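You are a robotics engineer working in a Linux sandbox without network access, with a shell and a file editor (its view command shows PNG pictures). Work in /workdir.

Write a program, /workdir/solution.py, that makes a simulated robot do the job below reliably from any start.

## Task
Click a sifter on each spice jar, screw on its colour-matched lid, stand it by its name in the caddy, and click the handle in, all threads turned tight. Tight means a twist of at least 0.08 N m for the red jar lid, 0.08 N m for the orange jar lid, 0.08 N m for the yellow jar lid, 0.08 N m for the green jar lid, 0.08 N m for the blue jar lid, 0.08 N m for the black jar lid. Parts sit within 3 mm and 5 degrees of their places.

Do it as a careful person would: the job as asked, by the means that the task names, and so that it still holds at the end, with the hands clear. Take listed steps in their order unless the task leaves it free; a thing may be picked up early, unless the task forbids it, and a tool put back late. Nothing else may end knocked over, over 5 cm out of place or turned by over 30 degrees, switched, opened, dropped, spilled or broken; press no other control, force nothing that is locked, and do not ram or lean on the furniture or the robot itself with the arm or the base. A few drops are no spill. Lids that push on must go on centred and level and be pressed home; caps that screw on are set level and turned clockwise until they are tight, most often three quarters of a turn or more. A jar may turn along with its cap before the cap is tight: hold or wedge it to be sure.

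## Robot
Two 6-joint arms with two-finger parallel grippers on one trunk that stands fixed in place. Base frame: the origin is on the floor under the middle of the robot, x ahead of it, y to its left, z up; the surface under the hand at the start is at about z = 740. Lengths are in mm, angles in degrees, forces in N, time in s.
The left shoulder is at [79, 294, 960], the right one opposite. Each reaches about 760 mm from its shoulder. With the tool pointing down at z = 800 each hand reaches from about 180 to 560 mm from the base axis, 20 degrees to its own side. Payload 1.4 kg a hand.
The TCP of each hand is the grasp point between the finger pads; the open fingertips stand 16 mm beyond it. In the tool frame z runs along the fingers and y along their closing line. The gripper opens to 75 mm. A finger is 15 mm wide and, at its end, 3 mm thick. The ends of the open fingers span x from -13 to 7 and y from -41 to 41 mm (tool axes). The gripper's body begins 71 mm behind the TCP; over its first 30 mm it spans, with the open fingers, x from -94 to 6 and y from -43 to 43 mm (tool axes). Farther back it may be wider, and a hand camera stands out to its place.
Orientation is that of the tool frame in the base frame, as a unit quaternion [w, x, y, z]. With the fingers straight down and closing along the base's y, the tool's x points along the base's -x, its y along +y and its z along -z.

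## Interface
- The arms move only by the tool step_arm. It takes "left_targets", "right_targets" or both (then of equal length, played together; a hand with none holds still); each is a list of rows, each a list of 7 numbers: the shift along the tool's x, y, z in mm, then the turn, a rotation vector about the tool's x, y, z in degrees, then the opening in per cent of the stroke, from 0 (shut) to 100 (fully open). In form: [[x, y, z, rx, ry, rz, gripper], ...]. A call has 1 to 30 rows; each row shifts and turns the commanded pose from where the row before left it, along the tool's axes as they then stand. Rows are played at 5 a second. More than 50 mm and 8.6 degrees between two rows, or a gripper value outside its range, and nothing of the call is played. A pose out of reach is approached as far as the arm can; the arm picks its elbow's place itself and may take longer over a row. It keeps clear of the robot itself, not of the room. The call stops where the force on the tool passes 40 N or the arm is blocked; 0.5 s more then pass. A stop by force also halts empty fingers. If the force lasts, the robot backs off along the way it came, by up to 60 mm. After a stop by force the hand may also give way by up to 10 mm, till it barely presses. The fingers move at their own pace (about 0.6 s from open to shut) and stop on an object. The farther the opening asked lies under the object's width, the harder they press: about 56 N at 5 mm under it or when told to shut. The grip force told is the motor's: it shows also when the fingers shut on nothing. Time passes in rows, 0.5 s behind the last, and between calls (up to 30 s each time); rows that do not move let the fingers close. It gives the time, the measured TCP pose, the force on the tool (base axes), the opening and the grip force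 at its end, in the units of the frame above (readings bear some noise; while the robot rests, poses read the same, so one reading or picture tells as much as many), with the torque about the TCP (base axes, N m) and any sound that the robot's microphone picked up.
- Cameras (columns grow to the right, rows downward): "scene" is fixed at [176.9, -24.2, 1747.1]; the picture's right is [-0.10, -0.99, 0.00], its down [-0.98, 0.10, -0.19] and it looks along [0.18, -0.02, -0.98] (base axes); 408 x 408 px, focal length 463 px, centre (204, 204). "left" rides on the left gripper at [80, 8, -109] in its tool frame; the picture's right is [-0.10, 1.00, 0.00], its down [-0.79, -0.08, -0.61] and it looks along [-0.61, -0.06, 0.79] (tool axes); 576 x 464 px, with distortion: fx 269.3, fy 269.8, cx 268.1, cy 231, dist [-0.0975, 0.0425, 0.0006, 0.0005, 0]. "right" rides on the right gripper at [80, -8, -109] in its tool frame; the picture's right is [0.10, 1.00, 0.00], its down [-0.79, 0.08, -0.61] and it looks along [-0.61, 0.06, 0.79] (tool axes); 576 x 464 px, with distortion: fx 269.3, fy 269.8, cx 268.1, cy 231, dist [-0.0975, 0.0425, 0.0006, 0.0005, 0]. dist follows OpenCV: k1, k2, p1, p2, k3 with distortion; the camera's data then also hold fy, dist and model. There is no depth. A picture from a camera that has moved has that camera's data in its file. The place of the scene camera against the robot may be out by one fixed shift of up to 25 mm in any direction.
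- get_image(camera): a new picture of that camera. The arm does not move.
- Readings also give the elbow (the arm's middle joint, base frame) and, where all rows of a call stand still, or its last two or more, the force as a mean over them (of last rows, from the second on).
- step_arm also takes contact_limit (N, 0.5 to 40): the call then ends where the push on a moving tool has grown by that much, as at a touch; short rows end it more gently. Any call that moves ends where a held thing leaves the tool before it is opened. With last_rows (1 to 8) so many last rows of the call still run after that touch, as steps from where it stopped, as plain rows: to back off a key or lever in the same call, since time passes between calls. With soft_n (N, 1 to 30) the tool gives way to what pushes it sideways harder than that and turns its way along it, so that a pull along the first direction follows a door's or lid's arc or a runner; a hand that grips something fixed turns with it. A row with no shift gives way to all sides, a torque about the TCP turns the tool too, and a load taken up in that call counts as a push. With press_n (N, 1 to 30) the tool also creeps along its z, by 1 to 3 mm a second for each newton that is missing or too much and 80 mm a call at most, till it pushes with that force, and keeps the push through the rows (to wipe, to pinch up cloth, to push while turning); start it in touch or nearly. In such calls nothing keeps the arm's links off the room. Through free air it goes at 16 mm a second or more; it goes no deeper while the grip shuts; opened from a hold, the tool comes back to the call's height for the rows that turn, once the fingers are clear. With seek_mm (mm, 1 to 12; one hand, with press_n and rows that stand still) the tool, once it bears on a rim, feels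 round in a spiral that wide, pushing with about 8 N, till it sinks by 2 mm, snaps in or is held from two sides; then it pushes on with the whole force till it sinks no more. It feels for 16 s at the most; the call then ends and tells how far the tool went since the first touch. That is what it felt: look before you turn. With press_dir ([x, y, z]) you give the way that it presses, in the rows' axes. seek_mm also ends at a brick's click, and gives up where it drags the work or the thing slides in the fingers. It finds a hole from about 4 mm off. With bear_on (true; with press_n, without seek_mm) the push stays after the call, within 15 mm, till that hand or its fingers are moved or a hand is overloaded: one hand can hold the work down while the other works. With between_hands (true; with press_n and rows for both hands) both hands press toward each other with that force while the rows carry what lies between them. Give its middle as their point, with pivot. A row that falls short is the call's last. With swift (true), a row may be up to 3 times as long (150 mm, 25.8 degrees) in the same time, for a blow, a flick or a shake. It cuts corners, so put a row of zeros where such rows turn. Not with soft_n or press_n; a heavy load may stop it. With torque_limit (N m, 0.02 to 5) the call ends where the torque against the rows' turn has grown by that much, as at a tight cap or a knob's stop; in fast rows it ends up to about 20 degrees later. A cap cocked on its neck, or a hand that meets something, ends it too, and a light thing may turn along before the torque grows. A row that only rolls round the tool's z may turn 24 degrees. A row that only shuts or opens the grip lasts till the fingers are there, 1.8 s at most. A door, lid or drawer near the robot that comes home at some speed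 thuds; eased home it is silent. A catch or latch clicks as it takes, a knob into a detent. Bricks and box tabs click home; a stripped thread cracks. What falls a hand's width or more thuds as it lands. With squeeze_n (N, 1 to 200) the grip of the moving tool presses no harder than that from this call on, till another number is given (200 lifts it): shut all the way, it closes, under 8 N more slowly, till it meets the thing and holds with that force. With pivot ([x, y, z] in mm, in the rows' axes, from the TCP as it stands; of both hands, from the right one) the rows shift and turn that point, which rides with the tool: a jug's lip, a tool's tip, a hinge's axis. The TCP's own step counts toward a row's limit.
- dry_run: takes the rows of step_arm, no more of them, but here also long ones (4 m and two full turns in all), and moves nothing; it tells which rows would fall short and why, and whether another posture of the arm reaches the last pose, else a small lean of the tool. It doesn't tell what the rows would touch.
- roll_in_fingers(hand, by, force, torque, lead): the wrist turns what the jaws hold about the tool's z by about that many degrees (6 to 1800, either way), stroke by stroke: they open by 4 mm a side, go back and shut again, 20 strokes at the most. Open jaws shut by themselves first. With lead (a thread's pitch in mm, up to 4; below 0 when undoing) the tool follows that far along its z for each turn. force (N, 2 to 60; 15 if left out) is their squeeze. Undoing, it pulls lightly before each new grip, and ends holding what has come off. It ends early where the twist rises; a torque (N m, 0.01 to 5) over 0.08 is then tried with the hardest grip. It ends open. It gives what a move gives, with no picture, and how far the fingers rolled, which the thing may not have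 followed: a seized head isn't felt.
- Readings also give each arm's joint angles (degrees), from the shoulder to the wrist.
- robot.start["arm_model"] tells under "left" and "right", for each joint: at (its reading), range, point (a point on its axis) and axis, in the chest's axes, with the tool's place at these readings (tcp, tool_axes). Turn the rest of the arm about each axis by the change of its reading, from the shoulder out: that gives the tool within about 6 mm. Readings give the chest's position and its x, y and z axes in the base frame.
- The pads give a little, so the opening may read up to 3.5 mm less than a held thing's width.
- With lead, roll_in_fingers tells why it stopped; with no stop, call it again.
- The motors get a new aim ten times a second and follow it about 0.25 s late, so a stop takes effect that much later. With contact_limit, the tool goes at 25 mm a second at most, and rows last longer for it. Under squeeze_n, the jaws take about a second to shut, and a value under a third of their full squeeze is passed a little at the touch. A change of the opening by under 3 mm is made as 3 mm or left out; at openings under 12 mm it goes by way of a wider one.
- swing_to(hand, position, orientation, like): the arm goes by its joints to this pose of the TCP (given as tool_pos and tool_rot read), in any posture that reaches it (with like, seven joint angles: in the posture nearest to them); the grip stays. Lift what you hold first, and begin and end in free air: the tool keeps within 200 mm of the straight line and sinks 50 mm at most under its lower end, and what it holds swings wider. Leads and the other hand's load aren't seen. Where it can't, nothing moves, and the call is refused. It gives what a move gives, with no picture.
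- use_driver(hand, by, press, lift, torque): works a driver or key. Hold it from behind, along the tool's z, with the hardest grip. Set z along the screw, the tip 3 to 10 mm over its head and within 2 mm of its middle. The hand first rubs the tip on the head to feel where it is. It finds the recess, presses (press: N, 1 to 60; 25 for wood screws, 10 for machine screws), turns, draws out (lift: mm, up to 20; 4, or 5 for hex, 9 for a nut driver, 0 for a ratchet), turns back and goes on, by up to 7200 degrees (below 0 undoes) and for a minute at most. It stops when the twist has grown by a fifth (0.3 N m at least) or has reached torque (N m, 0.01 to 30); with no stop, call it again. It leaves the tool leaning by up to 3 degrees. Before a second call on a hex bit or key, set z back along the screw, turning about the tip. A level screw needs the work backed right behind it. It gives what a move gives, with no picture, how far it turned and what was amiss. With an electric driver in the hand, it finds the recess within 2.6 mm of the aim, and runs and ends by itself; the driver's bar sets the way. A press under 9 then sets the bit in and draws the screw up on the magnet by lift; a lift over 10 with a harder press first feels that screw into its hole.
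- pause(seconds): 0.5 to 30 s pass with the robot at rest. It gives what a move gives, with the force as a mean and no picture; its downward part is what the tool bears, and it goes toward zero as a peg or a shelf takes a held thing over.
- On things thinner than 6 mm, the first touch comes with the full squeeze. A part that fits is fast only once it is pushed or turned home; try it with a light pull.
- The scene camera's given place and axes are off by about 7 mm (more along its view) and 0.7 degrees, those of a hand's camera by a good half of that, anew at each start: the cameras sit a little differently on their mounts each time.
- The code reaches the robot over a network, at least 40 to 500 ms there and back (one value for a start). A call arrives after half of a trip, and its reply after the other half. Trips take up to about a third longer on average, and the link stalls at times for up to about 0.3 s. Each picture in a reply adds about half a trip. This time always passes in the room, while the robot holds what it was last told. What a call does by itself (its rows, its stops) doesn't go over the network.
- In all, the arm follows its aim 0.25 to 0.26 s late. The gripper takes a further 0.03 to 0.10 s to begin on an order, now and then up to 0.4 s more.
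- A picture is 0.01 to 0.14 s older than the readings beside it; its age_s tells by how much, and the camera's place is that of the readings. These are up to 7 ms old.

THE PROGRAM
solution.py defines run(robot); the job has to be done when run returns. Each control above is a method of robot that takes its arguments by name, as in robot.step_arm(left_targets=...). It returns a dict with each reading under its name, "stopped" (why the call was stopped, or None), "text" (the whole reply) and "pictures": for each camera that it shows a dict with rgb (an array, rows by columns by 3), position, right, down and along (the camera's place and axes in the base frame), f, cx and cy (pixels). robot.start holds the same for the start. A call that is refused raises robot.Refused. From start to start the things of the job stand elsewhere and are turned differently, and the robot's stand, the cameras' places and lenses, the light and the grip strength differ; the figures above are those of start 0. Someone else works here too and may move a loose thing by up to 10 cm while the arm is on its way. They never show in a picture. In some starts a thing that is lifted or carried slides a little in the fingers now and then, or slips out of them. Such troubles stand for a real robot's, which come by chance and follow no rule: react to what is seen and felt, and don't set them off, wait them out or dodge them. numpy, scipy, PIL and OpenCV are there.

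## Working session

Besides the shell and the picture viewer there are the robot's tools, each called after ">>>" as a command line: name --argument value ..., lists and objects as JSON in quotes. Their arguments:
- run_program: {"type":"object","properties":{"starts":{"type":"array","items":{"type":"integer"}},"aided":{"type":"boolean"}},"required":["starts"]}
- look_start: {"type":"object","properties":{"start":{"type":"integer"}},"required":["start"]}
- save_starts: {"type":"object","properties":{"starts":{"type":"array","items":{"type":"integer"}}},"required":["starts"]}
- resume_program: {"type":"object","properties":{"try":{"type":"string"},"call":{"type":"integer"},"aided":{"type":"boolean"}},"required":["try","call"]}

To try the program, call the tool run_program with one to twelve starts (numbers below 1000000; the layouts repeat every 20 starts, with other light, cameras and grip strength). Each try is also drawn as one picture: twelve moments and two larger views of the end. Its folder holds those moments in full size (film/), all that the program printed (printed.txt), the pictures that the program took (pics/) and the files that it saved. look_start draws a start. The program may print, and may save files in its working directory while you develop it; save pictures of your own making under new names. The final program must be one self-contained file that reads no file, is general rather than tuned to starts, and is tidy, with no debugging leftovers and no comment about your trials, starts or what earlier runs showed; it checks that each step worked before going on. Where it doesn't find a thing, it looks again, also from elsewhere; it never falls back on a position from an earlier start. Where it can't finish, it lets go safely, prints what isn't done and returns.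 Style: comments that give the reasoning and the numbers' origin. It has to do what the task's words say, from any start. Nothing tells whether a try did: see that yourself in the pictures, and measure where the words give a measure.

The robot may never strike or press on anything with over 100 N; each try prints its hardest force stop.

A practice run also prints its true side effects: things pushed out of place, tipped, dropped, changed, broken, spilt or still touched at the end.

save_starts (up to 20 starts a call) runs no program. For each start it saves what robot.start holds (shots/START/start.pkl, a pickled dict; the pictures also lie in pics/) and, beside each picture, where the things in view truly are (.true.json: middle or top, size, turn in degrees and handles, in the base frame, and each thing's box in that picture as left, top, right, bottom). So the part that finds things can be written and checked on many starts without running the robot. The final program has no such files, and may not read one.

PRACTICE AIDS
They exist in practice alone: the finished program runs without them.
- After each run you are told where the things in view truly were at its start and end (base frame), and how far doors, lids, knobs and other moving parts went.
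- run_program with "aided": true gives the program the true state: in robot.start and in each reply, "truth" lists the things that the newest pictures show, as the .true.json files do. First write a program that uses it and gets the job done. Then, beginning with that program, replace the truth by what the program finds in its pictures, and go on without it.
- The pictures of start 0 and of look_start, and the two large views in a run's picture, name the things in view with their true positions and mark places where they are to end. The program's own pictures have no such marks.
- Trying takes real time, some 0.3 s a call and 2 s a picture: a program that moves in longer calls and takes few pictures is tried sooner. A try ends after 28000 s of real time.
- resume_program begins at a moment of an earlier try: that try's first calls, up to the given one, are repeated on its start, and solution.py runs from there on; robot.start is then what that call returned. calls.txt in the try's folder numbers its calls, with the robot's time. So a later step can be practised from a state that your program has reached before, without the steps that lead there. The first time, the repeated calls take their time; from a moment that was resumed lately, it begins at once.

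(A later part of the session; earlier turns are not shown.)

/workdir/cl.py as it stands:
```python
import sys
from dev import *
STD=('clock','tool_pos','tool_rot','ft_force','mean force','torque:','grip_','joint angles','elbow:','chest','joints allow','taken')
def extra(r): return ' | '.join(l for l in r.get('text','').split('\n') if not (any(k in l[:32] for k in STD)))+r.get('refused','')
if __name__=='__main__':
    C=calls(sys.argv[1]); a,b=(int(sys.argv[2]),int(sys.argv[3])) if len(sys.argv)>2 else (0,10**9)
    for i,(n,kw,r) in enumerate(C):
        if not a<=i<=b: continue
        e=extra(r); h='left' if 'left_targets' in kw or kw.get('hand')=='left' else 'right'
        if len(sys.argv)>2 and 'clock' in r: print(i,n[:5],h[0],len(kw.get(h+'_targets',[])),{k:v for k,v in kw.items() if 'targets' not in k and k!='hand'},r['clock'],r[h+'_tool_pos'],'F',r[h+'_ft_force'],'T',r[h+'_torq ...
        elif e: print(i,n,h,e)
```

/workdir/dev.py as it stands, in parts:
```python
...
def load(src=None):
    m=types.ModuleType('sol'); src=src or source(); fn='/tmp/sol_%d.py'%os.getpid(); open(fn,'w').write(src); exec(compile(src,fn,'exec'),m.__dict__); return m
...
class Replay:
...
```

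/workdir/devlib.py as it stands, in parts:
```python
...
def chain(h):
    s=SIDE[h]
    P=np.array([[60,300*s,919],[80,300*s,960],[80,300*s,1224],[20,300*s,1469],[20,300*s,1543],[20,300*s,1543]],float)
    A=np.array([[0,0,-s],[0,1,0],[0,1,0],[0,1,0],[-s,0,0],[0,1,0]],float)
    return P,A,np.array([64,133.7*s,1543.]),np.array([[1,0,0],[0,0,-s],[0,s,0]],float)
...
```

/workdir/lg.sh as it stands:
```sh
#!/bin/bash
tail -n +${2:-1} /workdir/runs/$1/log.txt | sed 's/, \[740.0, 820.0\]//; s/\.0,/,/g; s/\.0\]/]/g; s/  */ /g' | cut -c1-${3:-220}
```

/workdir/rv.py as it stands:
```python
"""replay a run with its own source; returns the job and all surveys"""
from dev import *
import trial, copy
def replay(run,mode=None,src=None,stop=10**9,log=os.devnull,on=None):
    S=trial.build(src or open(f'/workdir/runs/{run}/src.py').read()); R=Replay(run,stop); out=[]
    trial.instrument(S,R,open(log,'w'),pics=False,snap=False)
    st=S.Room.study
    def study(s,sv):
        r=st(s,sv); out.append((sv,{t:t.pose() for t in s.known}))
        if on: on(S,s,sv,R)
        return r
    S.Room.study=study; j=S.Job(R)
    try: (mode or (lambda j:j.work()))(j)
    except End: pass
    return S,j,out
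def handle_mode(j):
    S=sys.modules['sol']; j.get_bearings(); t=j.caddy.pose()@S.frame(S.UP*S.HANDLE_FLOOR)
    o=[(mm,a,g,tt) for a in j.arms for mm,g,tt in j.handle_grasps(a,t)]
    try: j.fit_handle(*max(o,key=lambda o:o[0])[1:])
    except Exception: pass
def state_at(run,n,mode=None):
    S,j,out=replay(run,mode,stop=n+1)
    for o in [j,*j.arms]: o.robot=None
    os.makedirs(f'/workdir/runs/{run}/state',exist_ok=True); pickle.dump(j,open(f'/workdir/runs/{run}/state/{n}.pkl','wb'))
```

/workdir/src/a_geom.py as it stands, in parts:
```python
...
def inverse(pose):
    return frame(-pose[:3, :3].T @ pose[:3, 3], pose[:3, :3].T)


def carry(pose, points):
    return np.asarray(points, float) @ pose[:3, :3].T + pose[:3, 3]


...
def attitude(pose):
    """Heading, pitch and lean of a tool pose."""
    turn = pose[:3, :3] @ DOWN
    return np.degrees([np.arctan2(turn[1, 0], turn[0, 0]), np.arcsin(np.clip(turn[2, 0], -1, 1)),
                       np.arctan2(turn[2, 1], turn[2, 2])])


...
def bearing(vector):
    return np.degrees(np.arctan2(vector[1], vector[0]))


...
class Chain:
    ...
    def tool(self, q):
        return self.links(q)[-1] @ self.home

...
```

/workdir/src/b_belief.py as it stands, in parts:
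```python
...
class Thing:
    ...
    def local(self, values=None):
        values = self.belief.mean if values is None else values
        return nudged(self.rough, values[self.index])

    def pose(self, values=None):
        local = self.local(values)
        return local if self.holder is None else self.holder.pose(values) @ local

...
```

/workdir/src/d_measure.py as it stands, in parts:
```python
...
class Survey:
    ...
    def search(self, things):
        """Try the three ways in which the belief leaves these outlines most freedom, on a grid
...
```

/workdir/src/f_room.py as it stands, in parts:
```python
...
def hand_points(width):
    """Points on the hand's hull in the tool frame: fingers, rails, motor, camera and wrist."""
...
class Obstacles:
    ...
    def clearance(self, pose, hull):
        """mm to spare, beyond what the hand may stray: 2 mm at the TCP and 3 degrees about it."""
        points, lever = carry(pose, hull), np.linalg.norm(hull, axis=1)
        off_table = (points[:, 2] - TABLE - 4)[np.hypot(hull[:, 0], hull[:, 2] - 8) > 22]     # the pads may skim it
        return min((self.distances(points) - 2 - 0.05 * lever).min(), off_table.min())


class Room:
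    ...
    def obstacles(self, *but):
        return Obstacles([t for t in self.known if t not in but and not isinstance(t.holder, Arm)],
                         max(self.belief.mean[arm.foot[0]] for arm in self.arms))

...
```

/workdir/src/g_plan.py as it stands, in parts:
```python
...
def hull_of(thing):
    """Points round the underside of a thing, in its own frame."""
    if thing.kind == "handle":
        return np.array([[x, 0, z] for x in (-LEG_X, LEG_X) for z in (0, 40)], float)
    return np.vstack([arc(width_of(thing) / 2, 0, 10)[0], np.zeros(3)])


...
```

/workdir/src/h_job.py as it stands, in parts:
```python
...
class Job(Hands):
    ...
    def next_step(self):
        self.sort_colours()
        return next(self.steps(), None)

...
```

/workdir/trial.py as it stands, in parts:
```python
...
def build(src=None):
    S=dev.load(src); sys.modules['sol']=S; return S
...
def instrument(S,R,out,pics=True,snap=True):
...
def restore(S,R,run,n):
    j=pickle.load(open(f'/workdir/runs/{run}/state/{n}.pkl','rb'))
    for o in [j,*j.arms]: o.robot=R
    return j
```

View /workdir/v/a.png

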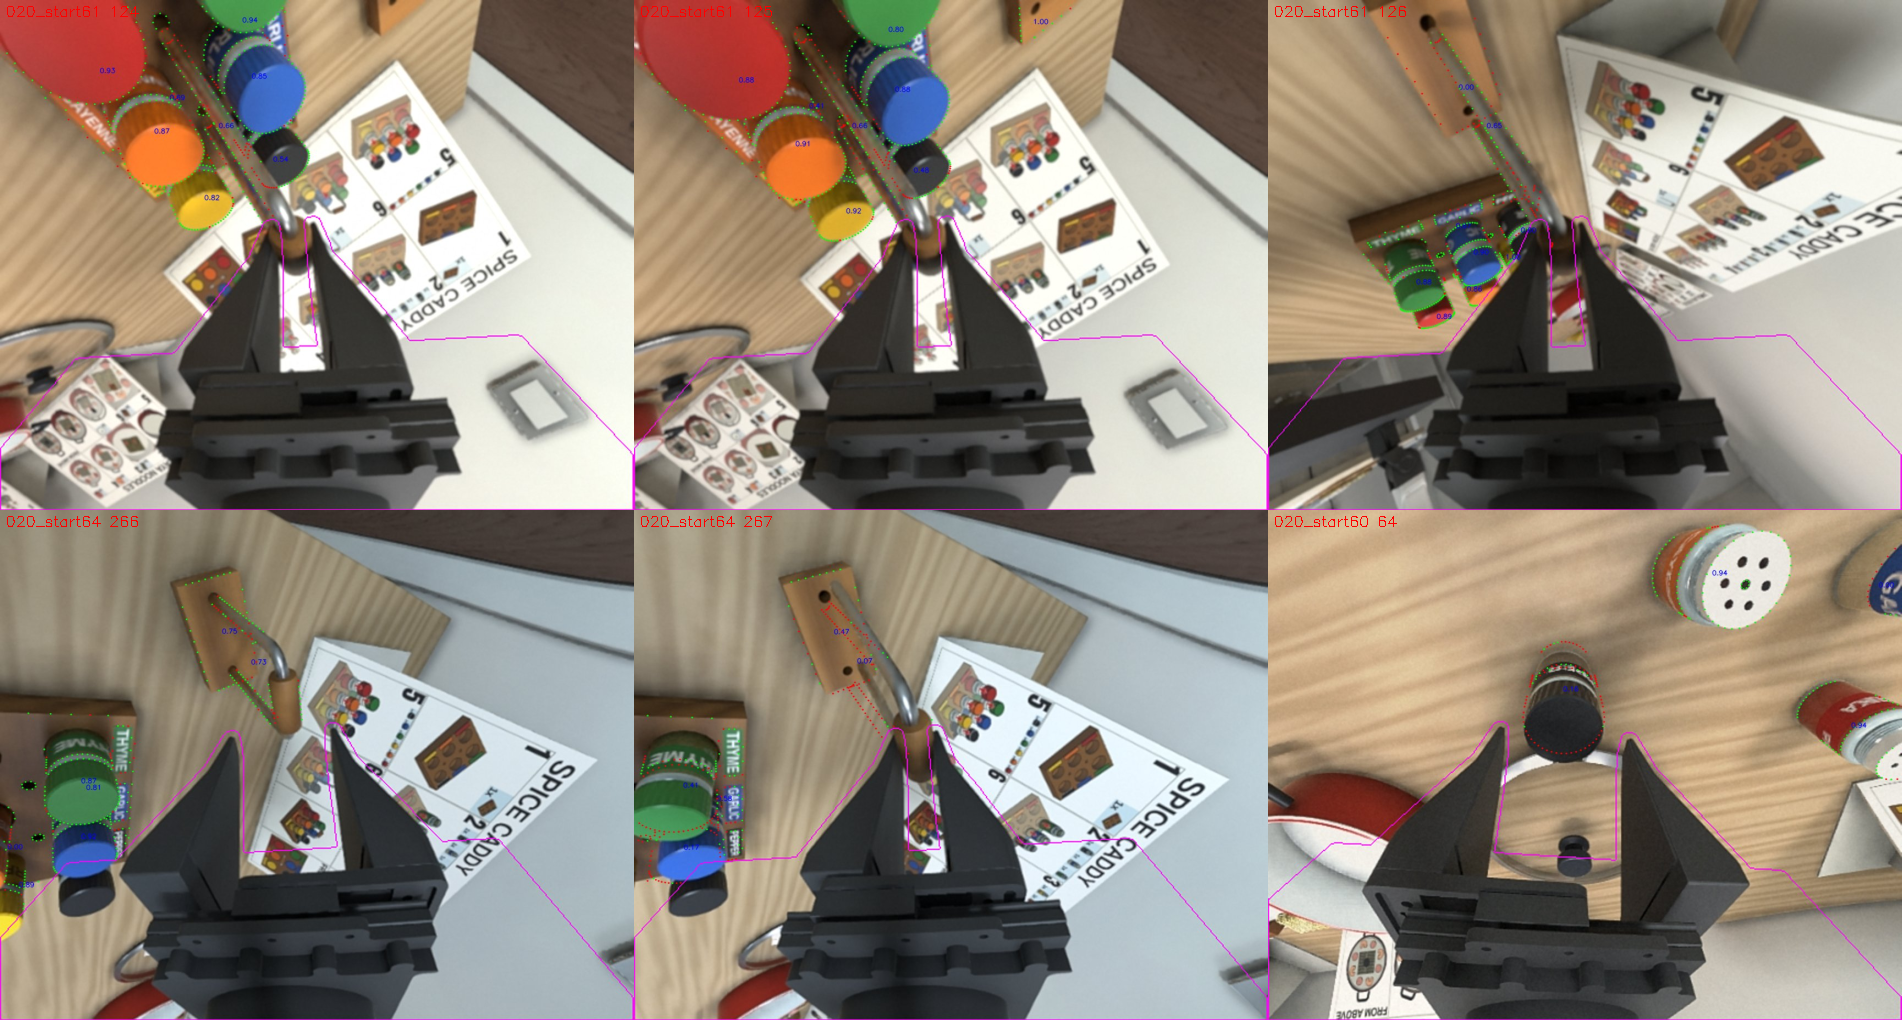

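```bash
cd /workdir; cat > ins.py <<'E'
import re,glob,sys,numpy as np
D={}
for f in sorted(glob.glob('runs/%s_*/log.txt'%sys.argv[1])):
    kind=None; st=None
    for l in open(f):
        m=re.search(r'insert [LR] +(.*?) (\d+\.\d) (\d+\.\d)',l)
        if m: kind={'73.0':'sifter','67.0':'lid','8.0':'jar','9.0':'handle','4.0':'back'}[m[3]]
        m=re.search(r'settled \[(.*?)\]',l)
        if m: st=np.array(m[1].split(),float)
        m=re.search(r'bear F=4 miss \[(.*?)\].*ft \[(.*?)\]',l)
        if m: ms=np.array(m[1].split(),float); D.setdefault(kind,[]).append((np.hypot(*st[:2]),ms[2],np.hypot(*ms[:2]),float(m[2].split()[2])))
for k,v in D.items():
    v=np.array(v); print(k,len(v),'z miss hist',dict(zip(*[x.tolist() for x in np.unique(np.round(v[:,1]).astype(int),return_counts=True)])))
    ok=v[:,1]<2.6
    print('   ok by settle err:',[(b,int((ok&(v[:,0]>=a)&(v[:,0]<b)).sum()),int(((v[:,0]>=a)&(v[:,0]<b)).sum())) for a,b in zip((0,.6,1,1.5,2,3),(.6,1,1.5,2,3,99))],'fz ok %.1f  not %.1f'%(np.median(v[ok,3]) if ok.any() else 0,np.median(v[~ok,3]) if (~ok).any() else 0))
E
python3 ins.py 020
```

```text
sifter 88 z miss hist {-1: 1, 0: 42, 1: 18, 2: 1, 3: 3, 4: 5, 5: 6, 6: 9, 7: 1, 8: 2}
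   ok by settle err: [(0.6, 36, 44), (1, 14, 18), (1.5, 7, 19), (2, 3, 4), (3, 1, 2), (99, 1, 1)] fz ok 4.0  not 5.3
lid 82 z miss hist {-1: 12, 0: 39, 1: 3, 5: 1, 7: 1, 8: 1, 11: 3, 12: 6, 13: 13, 14: 3}
   ok by settle err: [(0.6, 19, 20), (1, 11, 11), (1.5, 11, 13), (2, 4, 8), (3, 6, 18), (99, 3, 12)] fz ok 4.2  not 10.6
jar 180 z miss hist {0: 16, 1: 19, 2: 8, 5: 1, 6: 2, 15: 2, 16: 5, 17: 3, 18: 4, 19: 15, 20: 22, 21: 43, 22: 37, 23: 3}
   ok by settle err: [(0.6, 4, 10), (1, 2, 4), (1.5, 12, 16), (2, 5, 8), (3, 15, 31), (99, 5, 111)] fz ok 4.4  not 9.5
handle 6 z miss hist {0: 2, 1: 4}
   ok by settle err: [(0.6, 2, 2), (1, 1, 1), (1.5, 2, 2), (2, 1, 1), (3, 0, 0), (99, 0, 0)] fz ok 4.8  not 0.0
back 25 z miss hist {1: 1, 4: 1, 19: 4, 20: 17, 21: 2}
   ok by settle err: [(0.6, 0, 0), (1, 0, 0), (1.5, 0, 0), (2, 0, 0), (3, 1, 2), (99, 0, 23)] fz ok 4.9  not 5.8
```

```bash
cd /workdir; cat > t7.py <<'E'
from rv import *
run='020_start64'
S=trial.build(open(f'runs/{run}/src.py').read()); R=Replay(run,1519); R.n=1507; R.kk=sum(c[0]=='get_image' for c in R.c[:1508])-1
trial.instrument(S,R,open(os.devnull,'w'),pics=False,snap=False)
j=trial.restore(S,R,run,1507)
rt=S.Job.route
def route(s,arm,goal):
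    p=rt(s,arm,goal)
    if arm.held:
        hull=np.vstack([S.hand_points(20),S.carry(arm.held.local(),S.hull_of(arm.held))]); ob=s.obstacles()
        print('route at',R.n,'caddy',s.caddy.at,S.bearing(s.caddy.pose()[:3,0]),'start',arm.pose()[:3,3])
        for i,q in enumerate(p): print('  ',i+1,q[:3,3],S.attitude(q),'%.0f'%ob.clearance(q,hull),'legs',S.carry(S.inverse(s.caddy.pose()),S.carry(q,hull[[-4,-2]])).round().tolist())
    return p
S.Job.route=route
try: j.next_step()()
except (End,S.Setback) as e: print(e); a=j.arms[0]; print(a.pose()[:3,3],S.attitude(a.pose()),S.carry(S.inverse(j.caddy.pose()),S.carry(a.held.pose(),S.hull_of(a.held)[[0,2]])))
E
OMP_NUM_THREADS=1 python3 t7.py | tail -42; python3 cl.py 020_start64 1514 1518 | cut -c1-200
```

```text
route at 1516 caddy [472.73 -56.59 740.06] -89.7566291486071 start [607.66 119.77 925.46]
   1 [607.66 119.77 932.96] [-65.92   9.06  31.16] 17 legs [[-152.0, 161.0, 48.0], [-209.0, 129.0, 49.0]]
   2 [607.66 119.77 952.59] [-65.92   9.06  31.16] 36 legs [[-152.0, 161.0, 68.0], [-209.0, 129.0, 68.0]]
   3 [607.66 119.77 976.86] [-66.32  11.07  33.42] 60 legs [[-149.0, 168.0, 94.0], [-207.0, 136.0, 92.0]]
   4 [607.66 119.77 996.5 ] [-66.55  12.07  34.56] 80 legs [[-148.0, 172.0, 115.0], [-206.0, 139.0, 111.0]]
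   5 [ 607.66  119.77 1004.  ] [-66.8   13.06  35.71] 87 legs [[-147.0, 175.0, 124.0], [-204.0, 143.0, 119.0]]
   6 [ 605.85  116.24 1004.  ] [-67.29  13.06  35.68] 87 legs [[-143.0, 173.0, 124.0], [-201.0, 141.0, 119.0]]
   7 [ 600.42  106.   1004.  ] [-68.5   12.07  34.44] 87 legs [[-133.0, 163.0, 122.0], [-192.0, 133.0, 119.0]]
   8 [ 591.37   90.01 1004.  ] [-70.82  12.08  34.29] 87 legs [[-116.0, 152.0, 122.0], [-175.0, 125.0, 119.0]]
   9 [ 578.89   69.73 1004.  ] [-73.6   11.12  32.93] 74 legs [[-95.0, 134.0, 121.0], [-156.0, 110.0, 119.0]]
   10 [ 563.4    46.96 1004.  ] [-77.11  11.15  32.69] 54 legs [[-70.0, 116.0, 121.0], [-133.0, 95.0, 119.0]]
   11 [ 545.68   23.59 1004.  ] [-80.66  10.24  31.24] 36 legs [[-47.0, 92.0, 120.0], [-111.0, 76.0, 119.0]]
   12 [ 526.9     1.37 1004.  ] [-84.22   9.35  29.77] 18 legs [[-26.0, 67.0, 119.0], [-91.0, 55.0, 119.0]]
   13 [ 508.52  -18.26 1004.  ] [-87.72   9.41  29.51] 17 legs [[-5.0, 46.0, 119.0], [-71.0, 38.0, 119.0]]
   14 [ 492.08  -34.27 1004.  ] [-90.73   9.46  29.28] 17 legs [[11.0, 27.0, 119.0], [-55.0, 23.0, 119.0]]
   15 [ 479.1  -46.  1004. ] [-93.04   9.49  29.1 ] 19 legs [[23.0, 13.0, 119.0], [-43.0, 10.0, 119.0]]
   16 [ 470.78  -53.13 1004.  ] [-94.49   9.52  28.99] 25 legs [[31.0, 3.0, 119.0], [-35.0, 3.0, 119.0]]
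   17 [ 467.91  -55.52 1004.  ] [-94.99   9.52  28.96] 27 legs [[33.0, -0.0, 119.0], [-33.0, -0.0, 119.0]]
   18 [467.91 -55.52 997.42] [-94.99   9.52  28.96] 23 legs [[33.0, -0.0, 112.0], [-33.0, -0.0, 112.0]]
   19 [467.91 -55.52 980.18] [-94.99   9.52  28.96] 16 legs [[33.0, -0.0, 95.0], [-33.0, -0.0, 95.0]]
   20 [467.91 -55.52 958.88] [-94.99   9.52  28.96] 16 legs [[33.0, -0.0, 74.0], [-33.0, -0.0, 74.0]]
   21 [467.91 -55.52 941.65] [-94.99   9.52  28.96] 16 legs [[33.0, -0.0, 57.0], [-33.0, -0.0, 57.0]]
   22 [467.91 -55.52 935.06] [-94.99   9.52  28.96] 11 legs [[33.0, -0.0, 50.0], [-33.0, 0.0, 50.0]]
the left arm stopped short: stopped in row 13 (left hand): the force on the tool passed its limit at 40 N (the readings are from after the stop); the commanded pose is now the measured one
[518.67  27.53 935.18] [-81.75  -1.12  23.61] [[ -77.01   41.25   46.4 ]
 [-140.27   27.29   59.03]]
1514 step_ l 1 {'squeeze_n': 56} 2755.0 [616.0, 107.9, 905.2] F [-0.6, -0.5, -0.1] T [-0.02, -0.03, 0.01] w 16.8 
1515 step_ l 2 {} 2755.9 [616.1, 107.9, 905.1] F [-0.4, 0.1, -0.1] T [0.01, -0.05, 0.01] w 16.8 
1516 step_ l 10 {} 2758.5 [614.3, 105.9, 942.3] F [-4.0, 2.4, -2.1] T [-0.03, 0.01, -0.02] w 16.8 
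1517 step_ l 22 {} 2761.7 [522.7, 9.4, 948.6] F [5.6, -4.9, 0.4] T [0.08, 0.0, -0.03] w 16.8 stops so far: 1, the hardest at 40 N | stopped in row 13 (left hand): the force on the tool passed its limi
1518 step_ l 18 {} 2766.0 [621.3, 113.8, 943.8] F [6.4, -4.0, 0.9] T [0.01, 0.03, -0.01] w 16.8 stops so far: 1, the hardest at 40 N
```

```bash
cd /workdir; cat > t7.py <<'E'
from rv import *
run='020_start64'
S=trial.build(open(f'runs/{run}/src.py').read()); R=Replay(run,1519); R.n=1507; R.kk=sum(c[0]=='get_image' for c in R.c[:1508])-1
trial.instrument(S,R,open(os.devnull,'w'),pics=False,snap=False)
j=trial.restore(S,R,run,1507)
sd=S.Arm.send
def send(a,aims,rest=0,**k):
    if R.n==1516:
        print('fr',a.friction,'droop',a.droop,'q',a.q,'aim',a.aim[:3,3])
        for q in aims[::2]: print(q,a.chain.tool(q)[:3,3])
    return sd(a,aims,rest,**k)
S.Arm.send=send
try: j.next_step()()
except (End,S.Setback) as e: print(j.arms[0].q, j.arms[0].reply['text'])
E
OMP_NUM_THREADS=1 python3 t7.py | tail -42 | cut -c1-250; ls runs/020_start64/film
```

```text
fr [0.24 0.6  0.4  0.36 0.23 0.23] droop [-0.17 -0.19  0.53 -0.49 -0.2  -0.17] q [ 27.08  55.16  40.5   50.52 108.95 -38.37] aim [617.95 109.6  939.5 ]
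[ 26.91  55.89  37.73  52.23 109.   -38.61] [616.34 107.51 949.25]
[ 26.91  53.91  30.79  56.94 109.66 -38.98] [ 616.34  109.66 1003.11]
[ 27.24  51.82  29.47  57.26 110.1  -39.11] [ 614.72  108.03 1031.58]
[ 28.76  57.08  20.08  64.01 109.06 -39.42] [ 607.22   91.76 1022.11]
[ 32.86  56.52  20.32  65.72 107.91 -40.32] [ 584.89   54.1  1021.99]
[ 38.48  53.32  25.63  64.97 106.44 -41.59] [ 550.37    6.14 1022.15]
[ 44.08  49.99  29.57  64.63 104.96 -42.88] [ 511.49  -37.21 1030.23]
[ 48.23  45.92  36.87  61.31 104.06 -43.84] [ 480.68  -65.91 1030.69]
[ 49.74  44.71  38.97  60.39 103.73 -44.2 ] [ 468.97  -75.75 1030.86]
[ 49.74  42.03  49.31  52.73 103.73 -44.2 ] [ 469.26  -76.1  1007.05]
[ 49.82  40.62  60.53  42.92 103.73 -43.64] [468.87 -77.3  968.28]
[ 40.6   57.41  31.5   68.84 108.57 -41.61] clock: 2761.7
left_tool_pos: [522.7, 9.4, 948.6]
left_tool_rot: [0.189, 0.613, 0.75, 0.16]
left_ft_force: [5.6, -4.9, 0.4]
left_torque: [0.08, 0.0, -0.03]
left_grip_width: 16.8
left_grip_force: 55.3
left_joint angles: [40.6, 57.6, 0.0, 31.1, 69.0, 108.5, -41.6]
left_elbow: [244.0, 142.0, 1101.0]
right_tool_pos: [207.2, -483.9, 1008.2]
right_tool_rot: [0.004, 0.453, 0.891, -0.028]
right_ft_force: [0.2, -0.1, 0.0]
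right_torque: [0.0, 0.0, -0.01]
right_grip_width: 56.2
right_grip_force: 0.0
right_joint angles: [-50.1, 0.3, 0.0, 97.6, 80.4, 92.7, 3.8]
right_elbow: [74.0, -316.9, 1224.1]
left joints allow a turn about the tool's z of: [70.0, -10.0]
chest position: [-0.2, -0.1, 960.0]
chest axes: [[1.0, -0.0001, 0.0], [0.0001, 1.0, 0.0], [0.0, 0.0, 1.0]]
stops so far: 1, the hardest at 40 N
stopped in row 13 (left hand): the force on the tool passed its limit at 40 N (the readings are from after the stop); the commanded pose is now the measured one
00_0s.png
01_77s.png
02_182s.png
03_364s.png
04_696s.png
05_954s.png
06_1308s.png
07_1744s.png
08_2240s.png
09_2500s.png
10_2850s.png
11_3197s.png
```

```bash
cd /workdir; python3 - <<'E'
import pickle,glob,numpy as np
for f in sorted(glob.glob('/tmp/j_020*.pkl')):
    D=pickle.load(open(f,'rb'))
    print(f[-6:-4],[(d['n'],d['held'],int(d['path'][:,2].min()),int(abs(d['force']).max())) for d in D if d['path'][:,2].min()<33][:14])
E
```

```text
60 [(32, 'jar', 30, 5), (36, None, 28, 4), (38, None, 28, 3), (361, None, 26, 3), (366, 'lid', 28, 4), (623, 'jar', 28, 3), (643, 'jar', 23, 3), (661, 'handle', 21, 3)]
61 [(180, None, 28, 1), (185, 'lid', 30, 1), (273, None, 21, 0), (619, 'jar', 21, 0), (689, 'handle', 22, 3), (693, 'handle', 19, 4), (695, 'handle', 28, 6), (697, 'handle', 28, 8), (708, None, 20, 2), (716, 'handle', 22, 1)]
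62 [(203, 'lid', 21, 4), (431, 'lid', 21, 3), (438, None, 19, 1), (734, 'jar', 24, 1), (895, 'jar', 25, 3), (916, 'jar', 19, 4), (966, 'handle', 23, 3)]
64 [(38, None, 28, 1), (40, None, 31, 6), (50, None, 22, 2), (52, None, 28, 1), (55, 'jar', 19, 1), (239, None, 29, 3), (286, None, 29, 2), (577, 'jar', 18, 2), (769, 'jar', 23, 0), (785, 'jar', 19, 0), (846, 'jar', 28, 4), (1054, 'jar', 24, 3), (1518, 'handle', 21, 6), (1521, 'handle', 31, 4)]
65 [(63, None, 26, 1), (175, None, 21, 4), (182, 'lid', 31, 2), (211, None, 25, 0), (218, 'lid', 24, 1), (529, None, 28, 4), (536, 'lid', 29, 1), (730, 'handle', 22, 0)]
68 [(34, None, 23, 1), (35, None, 26, 1), (245, None, 32, 1), (251, 'lid', 29, 1), (296, 'lid', 32, 2), (338, None, 26, 5), (368, None, 22, 0)]
70 [(32, 'jar', 32, 1), (239, None, 28, 1), (547, None, 26, 1), (761, 'jar', 20, 2), (994, None, 28, 5), (995, None, 31, 2)]
71 [(51, None, 28, 0), (53, None, 30, 1), (56, 'jar', 29, 0), (254, None, 26, 1), (256, None, 29, 1), (417, 'lid', 28, 2), (424, None, 27, 2), (532, None, 30, 1), (539, 'jar', 23, 1), (588, 'jar', 22, 2), (643, 'jar', 26, 2), (664, 'handle', 27, 5)]
```

```bash
cd /workdir; grep -n "turn_lid R yellow" runs/020_start66/log.txt | head -2; l=$(grep -n "turn_lid R yellow" runs/020_start66/log.txt | head -1 | cut -d: -f1); ./lg.sh 020_start66 $((l-4)) 140 | head -36 | sed 's/ cpu.*//'; python3 cl.py 020_start60 653 656 | cut -c1-150
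```

```text
653 step_ l 1 {} 1271.7 [451.2, -66.3, 836.9] F [1.5, -2.0, 0.1] T [0.02, 0.0, -0.01] w 55.4 left hand out of reach, approached as far as the arm can:
654 swing l 0 {'position': [451.2, -66.3, 836.9], 'orientation': [0.174, 0.522, 0.829, -0.099], 'like': [42.4, 54.6, 0.0, 57.8, 45.9, 82.5, -20.5]} 12
655 step_ l 14 {} 1276.4 [541.9, 187.8, 932.0] F [4.3, -2.0, 0.1] T [0.02, 0.04, 0.05] w 48.3 tail: invalid number of lines: ‘+-4’
```

```bash
cd /workdir; grep -n "PRINT" runs/020_start66/log.txt | sed 's/PRINT Setback: //' | cut -c1-90 | tail -n +4 | head -8;  tail -12 runs/020_start66/log.txt | cut -c1-160; sed -n 652,656p runs/020_start60/calls.txt; grep -h -B1 swing runs/020_start6[259]/calls.txt | head -20 | tr '\n' ';'
```

```text
373:[572|1142] the yellow jar isn't to be seen in its place.
386:[587|1169] the yellow jar isn't to be seen in its place.
402:[608|1222] the yellow jar isn't to be seen in its place.
415:[623|1250] the yellow jar isn't to be seen in its place.
429:[640|1275] the yellow jar isn't to be seen in its place.
448:[669|1333] the yellow jar isn't to be seen in its place.
464:[690|1382] the yellow jar isn't to be seen in its place.
480:[711|1424] the yellow jar isn't to be seen in its place.
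[1064|2123]   pic 230 right n=2 sup=0.96 dhand [-0.1  0.1  0.2] cpu 0.1
[1067|2129]   settled [-2.5  1.  -2.7] rot [-0.5  1.   0.1]
[1069|2131]   clasped w=44.8 local [-3.6  0.  18.7]
[1069|2131] insert R  yellow jar 81.3 67.0
[1072|2140]   pic 231 right n=4 sup=0.90 dhand [ 0.1 -0.2  0.1] held 1.00 d[-1.  -0.2  0.1  0.   0.2  0. ] cpu 0.2
[1072|2140] PRINT Setback: the yellow jar isn't to be seen in its place.
[1072|2140] put_back R
[1072|2140] set_down R [ 324. -468.  740.] -132.5
[1075|2155]   pic 232 right n=1 sup=1.00 dhand [-0.4  0.2  0.1] held 1.00 d[-0.1  0.   0.   0.   0.   0. ] MISSED yellow jar cpu 0.3
[1079|2160]   pic 233 right n=2 sup=0.92 dhand [-0.  -0.3 -0.1] MISSED yellow jar cpu 0.2
[1080|2166] PRINT Not done: the green jar lacks its place in the caddy; the blue jar lacks its place in the caddy; the black jar lacks its place in the caddy; t
[1080|2166] END
652 1270.2 s step_arm
653 1271.7 s step_arm
654 1273.0 s swing_to
655 1276.4 s step_arm
656 1276.5 s get_image
744 1455.0 s step_arm;745 1455.9 s swing_to;--;766 1498.7 s step_arm;767 1499.6 s swing_to;--;885 1723.8 s step_arm;886 1724.7 s swing_to;--;70 139.4 s step_arm;71 140.9 s swing_to;--;571 1096.9 s step_arm;572 1097.7 s swing_to;--;665 1257.7 s step_arm;666 1258.6 s swing_to;--;361 648.8 s step_arm;362 649.6 s swing_to;
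```

```bash
cd /workdir && wc -l src/*.py && cat src/a_geom.py src/b_belief.py
```

```text
   204 src/a_geom.py
   159 src/b_belief.py
   262 src/c_arm.py
   339 src/d_measure.py
   136 src/e_find.py
   210 src/f_room.py
   263 src/g_plan.py
   523 src/h_job.py
  2096 total
import collections
import contextlib
import itertools

import cv2
import numpy as np
from scipy import ndimage

SIDE = {"left": 1, "right": -1}
TABLE = 740.0
UP = np.array([0.0, 0.0, 1.0])
DOWN = np.diag([-1.0, 1.0, -1.0])       # the tool's axes with the fingers straight down


# --------------------------------------------------------------------------
# Poses: 4 x 4 matrices, mm and degrees
# --------------------------------------------------------------------------

def rot(vector):
    return cv2.Rodrigues(np.radians(np.asarray(vector, float)))[0]


def rotvec(matrix):
    """Rotation vector of a matrix, exact for tiny turns too."""
    skew = np.array([matrix[2, 1] - matrix[1, 2], matrix[0, 2] - matrix[2, 0],
                     matrix[1, 0] - matrix[0, 1]]) / 2
    sine, cosine = np.linalg.norm(skew), (np.trace(matrix) - 1) / 2
    if cosine < -0.9:
        return np.degrees(cv2.Rodrigues(np.ascontiguousarray(matrix))[0].ravel())
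    return np.degrees(skew * (np.arctan2(sine, cosine) / sine if sine > 1e-12 else 1))


def frame(position=(0, 0, 0), turn=(0, 0, 0)):
    pose = np.eye(4)
    pose[:3, :3] = turn if np.ndim(turn) == 2 else rot(turn)
    pose[:3, 3] = position
    return pose


def inverse(pose):
    return frame(-pose[:3, :3].T @ pose[:3, 3], pose[:3, :3].T)


def carry(pose, points):
    return np.asarray(points, float) @ pose[:3, :3].T + pose[:3, 3]


def shifted(pose, shift):
    return frame(shift) @ pose


def raised(pose, height):
    return shifted(pose, UP * height)


def twist(start, end):
    """Shift and turn from one pose to another, in base axes."""
    return np.r_[end[:3, 3] - start[:3, 3], rotvec(end[:3, :3] @ start[:3, :3].T)]


def nudged(pose, step):
    return frame(pose[:3, 3] + step[:3], rot(step[3:]) @ pose[:3, :3])


def line(start, end, mm=25.0, degrees=7.0):
    """Evenly spaced poses after start, up to and including end."""
    step = twist(start, end)
    count = int(max(1, np.ceil(np.linalg.norm(step[:3]) / mm),
                    np.ceil(np.linalg.norm(step[3:]) / degrees)))
    return [nudged(start, step * (i + 1) / count) for i in range(count)]


def pointing(position, heading=0.0, pitch=0.0, lean=0.0):
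    """Tool pose: fingers down, leaned to the left, pitched forward, turned to heading."""
    return frame(position, rot([0, 0, heading]) @ rot([0, -pitch, 0]) @ rot([lean, 0, 0]) @ DOWN)


def attitude(pose):
    """Heading, pitch and lean of a tool pose."""
    turn = pose[:3, :3] @ DOWN
    return np.degrees([np.arctan2(turn[1, 0], turn[0, 0]), np.arcsin(np.clip(turn[2, 0], -1, 1)),
                       np.arctan2(turn[2, 1], turn[2, 2])])


def level(heading, length=1.0):
    return length * np.array([np.cos(np.radians(heading)), np.sin(np.radians(heading)), 0])


def bearing(vector):
    return np.degrees(np.arctan2(vector[1], vector[0]))


def wrapped(angle, period=360.0):
    return (angle + period / 2) % period - period / 2


def lean_of(pose):
    return np.degrees(np.arccos(np.clip(pose[2, 2], -1, 1)))


def apart(a, b):
    """Distance in the table's plane between two poses or points."""
    a, b = (np.asarray(v)[:2, 3] if np.ndim(v) == 2 else np.asarray(v)[:2] for v in (a, b))
    return float(np.linalg.norm(a - b))


# --------------------------------------------------------------------------
# The arm's nominal geometry: robot.start["arm_model"] turned to zero angles
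# --------------------------------------------------------------------------

JOINT_RANGE = np.array([[-148, 173], [-88, 118], [2, 175], [-88, 88], [2, 178], [-118, 118]], float)
UPPER_ARM, FOREARM, WRIST = 264.0, np.hypot(60, 245), 74.0
ELBOW_BEND = np.arctan2(60, 245)            # the forearm is cranked by 60 mm
TCP_FROM_WRIST = np.array([44.0, 0.0, 166.3])
# Link, centre of mass (x, inward, z at zero angles) and kg: rough figures, which only
# shape how the sag varies with posture; its size is estimated from the pictures.
MASSES = ((1, (80, 0, 1092), 1.47), (2, (40, 0, 1370), 0.98), (3, (20, 0, 1520), 0.47),
          (4, (20, 0, 1543), 0.4), (5, (20, 70, 1543), 0.7))


class Chain:
    def __init__(self, hand):
        side = self.side = SIDE[hand]
        self.foot = np.array([60.0, 300.0 * side, 960.0])
        self.points = np.array([[x, 300 * side, z] for x, z in (
            (60, 919), (80, 960), (80, 1224), (20, 1469), (20, 1543), (20, 1543))], float)
        self.axes = np.array([[0, 0, -side], [0, 1, 0], [0, 1, 0], [0, 1, 0],
                              [-side, 0, 0], [0, 1, 0]], float)
        self.home = frame([64, 133.7 * side, 1543],
                          np.array([[1, 0, 0], [0, 0, -side], [0, side, 0]], float))

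    def links(self, q):
        pose, poses = np.eye(4), []
        for point, axis, angle in zip(self.points, self.axes, q):
            turn = rot(axis * angle)
            pose = pose @ frame(point - turn @ point, turn)
            poses.append(pose)
        return poses

    def tool(self, q):
        return self.links(q)[-1] @ self.home

    def joint_lines(self, q):
        """A point on each joint's axis and its direction, and the links' poses."""
        links = self.links(q)
        points = np.array([carry(pose, p) for pose, p in zip(links, self.points)])
        axes = np.array([pose[:3, :3] @ a for pose, a in zip(links, self.axes)])
        return points, axes, links

    def torques(self, q, force, point):
        """Joint torques (N m) that a force at a point gives."""
        points, axes, _ = self.joint_lines(q)
        return (axes * np.cross((point - points) / 1000, force)).sum(1)

    def gravity(self, q):
        points, axes, links = self.joint_lines(q)
        total = np.zeros(6)
        for link, (x, inward, z), mass in MASSES:
            arm = (carry(links[link], [x, (300 - inward) * self.side, z]) - points) / 1000
            total[:link + 1] += (9.81 * mass * (axes[:, 1] * arm[:, 0] - axes[:, 0] * arm[:, 1]))[:link + 1]
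        return total

    def polar(self, pose):
        """Distance and bearing from the arm's foot, height, heading against that bearing, pitch
        and lean. Blending these moves the hand as the arm likes it and keeps a load upright."""
        swing = bearing(pose[:3, 3] - self.foot)
        heading, pitch, lean = attitude(pose)
        return np.array([apart(pose, self.foot), swing, pose[2, 3], wrapped(heading - swing), pitch, lean])

    def unpolar(self, values):
        out, swing, height, heading, pitch, lean = values
        return pointing([*(self.foot + level(swing, out))[:2], height], swing + heading, pitch, lean)

    def solve(self, pose):
        """Joint angles (elbow up) for a tool pose, or None where it is too far."""
        turn = pose[:3, :3]
        wrist = pose[:3, 3] - turn @ TCP_FROM_WRIST - self.foot
        swing = np.arctan2(wrist[1], wrist[0])
        ahead = np.array([np.cos(swing), np.sin(swing), 0])
        aside = np.array([-ahead[1], ahead[0], 0])
        fingers = turn[:, 2]
        pitch = np.arctan2(fingers @ ahead, fingers[2]) % (2 * np.pi)
        out = wrist @ ahead - 20 - WRIST * np.sin(pitch)
        high = wrist[2] - WRIST * np.cos(pitch)
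        cosine = (out ** 2 + high ** 2 - UPPER_ARM ** 2 - FOREARM ** 2) / (2 * UPPER_ARM * FOREARM)
        if abs(cosine) > 1:
            return None
        bend = np.arccos(cosine)
        shoulder = np.arctan2(out, high) - np.arctan2(FOREARM * np.sin(bend), UPPER_ARM + FOREARM * cosine)
        elbow = bend + ELBOW_BEND
        pitch_axis = np.cos(pitch) * ahead - np.sin(pitch) * UP
        roll = np.arctan2(pitch_axis @ turn[:, 1], pitch_axis @ turn[:, 0])
        return np.degrees([-self.side * swing, shoulder, elbow, pitch - shoulder - elbow,
                           np.pi / 2 + self.side * np.arcsin(np.clip(fingers @ aside, -1, 1)),
                           self.side * roll])


def slack(q):
    """Degrees to the nearest joint limit. A straight elbow counts as one, at half weight,
    since the last degrees before it gain no reach and make the arm hard to steer."""
    if q is None:
        return -90.0
    return min((q - JOINT_RANGE[:, 0]).min(), (JOINT_RANGE[:, 1] - q).min(),
               (q[2] - np.degrees(ELBOW_BEND)) / 2)


# --------------------------------------------------------------------------
# Belief: one Kalman filter over the arms' errors, the cameras' and all places
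# --------------------------------------------------------------------------

class Belief:
    def __init__(self):
        self.mean = np.zeros(0)
        self.cov = np.zeros((0, 0))

    def add(self, spread, mean=0.0):
        spread = np.asarray(spread, float)
        index = np.arange(len(self.mean), len(self.mean) + len(spread))
        self.mean = np.r_[self.mean, np.zeros(len(spread))]
        self.cov = np.pad(self.cov, (0, len(spread)))
        self.reset(index, spread, mean)
        return index

    def reset(self, index, spread, mean=0.0):
        self.mean[index] = mean
        self.cov[index] = 0
        self.cov[:, index] = 0
        self.cov[index, index] = np.square(spread)

    def tie(self, index, slopes):
        """Let freshly reset values also share the errors of those that they were derived from."""
        shared = slopes @ self.cov
        self.cov[index] += shared
        self.cov[:, index] += shared.T
        self.cov[np.ix_(index, index)] += shared @ slopes.T

    def loosen(self, index, spread):
        """spread: a deviation for each value, or rows of changes that they may make together."""
        ways = np.diag(spread) if np.ndim(spread) == 1 else spread
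        self.cov[np.ix_(index, index)] += ways.T @ ways

    def fade(self, index, keep, spread):
        """Let values that wander about zero lose all but the share keep of what was known."""
        self.mean[index] *= keep
        self.cov[index] *= keep[:, None]
        self.cov[:, index] *= keep
        self.loosen(index, np.sqrt(1 - keep ** 2) * spread)

    def slopes(self, pose_of, index):
        """How a pose (a function of the values) shifts and turns with each value."""
        pose, result = pose_of(self.mean), np.zeros((6, len(self.mean)))
        for i in index:
            values = self.mean.copy()
            values[i] += 1e-3
            result[:, i] = twist(pose, pose_of(values)) / 1e-3
        return result


class Thing:
    """A rigid thing: a rough pose, in the base frame or in its holder's, and a correction to it.
    Its origin is the middle of its underside."""

    ON_TABLE = np.array([1, 1, 0.01, 0.01, 0.01, 1])

    def __init__(self, belief, kind, colour=None):
        self.belief, self.kind, self.colour = belief, kind, colour
        self.index = belief.add(np.zeros(6))
        self.rough = None       # None while its place is unknown
        self.holder = None      # an arm, or the thing that it sits in
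        self.top = None         # of a jar: None, "sifter" or "lid"
        self.turned = 0.0       # of a jar: how many degrees its lid has been turned
        self.fast = False       # a jar's lid is tight, the handle has clicked in
        self.votes = collections.Counter()      # the colours that close pictures have shown it to have

    def __str__(self):
        return " ".join(filter(None, (self.colour, self.kind)))

    def stand(self, x, y, yaw=0.0, spread=2.0):
        self.put(frame([x, y, TABLE], [0, 0, yaw]), self.ON_TABLE * spread)

    def put(self, pose, spread, holder=None):
        self.rough, self.holder = pose, holder
        self.belief.reset(self.index, spread)

    def local(self, values=None):
        values = self.belief.mean if values is None else values
        return nudged(self.rough, values[self.index])

    def pose(self, values=None):
        local = self.local(values)
        return local if self.holder is None else self.holder.pose(values) @ local

    def may_turn(self, axis, pivot, degrees):
        """Allow for a turn about an axis through pivot, both in the holder's frame."""
        turn = degrees * np.asarray(axis)
        self.belief.loosen(self.index, np.r_[np.cross(np.radians(turn), self.local()[:3, 3] - pivot), turn][None])

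    @property
    def at(self):
        return self.pose()[:3, 3]

    @property
    def depends_on(self):
        return self.index if self.holder is None else np.r_[self.index, self.holder.index]


# --------------------------------------------------------------------------
# Cameras
# --------------------------------------------------------------------------

def given_pose(picture):
    u, _, v = np.linalg.svd(np.array([picture["right"], picture["down"], picture["along"]], float).T)
    return frame(picture["position"], u @ v)


class View:
    """A picture with its lens and the best known pose of its camera."""

    def __init__(self, picture, pose):
        self.rgb = np.ascontiguousarray(picture["rgb"])
        self.smooth = cv2.GaussianBlur(self.rgb.astype(np.float32), (0, 0), 0.6)
        self.focal = np.array([picture["f"], picture.get("fy", picture["f"])], float)
        self.centre = np.array([picture["cx"], picture["cy"]], float)
        self.dist = np.array(picture.get("dist", np.zeros(5)), float)
        self.pose = pose
        self.hidden = np.zeros(self.rgb.shape[:2], np.uint8)

    @property
    def eye(self):
        return self.pose[:3, 3]

    def project(self, points):
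        local = (np.asarray(points, float) - self.eye) @ self.pose[:3, :3]
        depth = np.maximum(local[..., 2], 1.0)
        x, y = np.clip(local[..., 0] / depth, -3, 3), np.clip(local[..., 1] / depth, -3, 3)
        k1, k2, p1, p2, k3 = self.dist
        r = x * x + y * y
        gain = 1 + r * (k1 + r * (k2 + r * k3))
        return np.stack([x * gain + 2 * p1 * x * y + p2 * (r + 2 * x * x),
                         y * gain + p1 * (r + 2 * y * y) + 2 * p2 * x * y], -1) * self.focal + self.centre

    def sample(self, pixels, image=None):
        image = self.smooth if image is None else image
        pixels = np.asarray(pixels, np.float32)
        grid = pixels.reshape(-1, pixels.shape[-2], 2)
        values = cv2.remap(image, grid[..., 0], grid[..., 1], cv2.INTER_LINEAR,
                           borderMode=cv2.BORDER_REPLICATE)
        return values.reshape(pixels.shape[:-1] + image.shape[2:])

    def shows(self, pixels, border=3):
        height, width = self.hidden.shape
        inside = ((pixels > border) & (pixels < [width - 1 - border, height - 1 - border])).all(-1)
        return inside & (self.sample(pixels, self.hidden) == 0)

    def hide(self, corners, grow):
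        """Mask the convex body with these corners."""
        mix = np.linspace(0, 1, 5)[:, None, None, None]
        points = (mix * corners[:, None] + (1 - mix) * corners[None]).reshape(-1, 3)
        points = points[(points - self.eye) @ self.pose[:3, 2] > 10]
        if len(points):
            hull = cv2.convexHull(np.clip(self.project(points), -3000, 3000).astype(np.int32))
            cv2.fillConvexPoly(self.hidden, hull, 255)
            cv2.polylines(self.hidden, [hull], True, 255, 2 * grow + 1)
```

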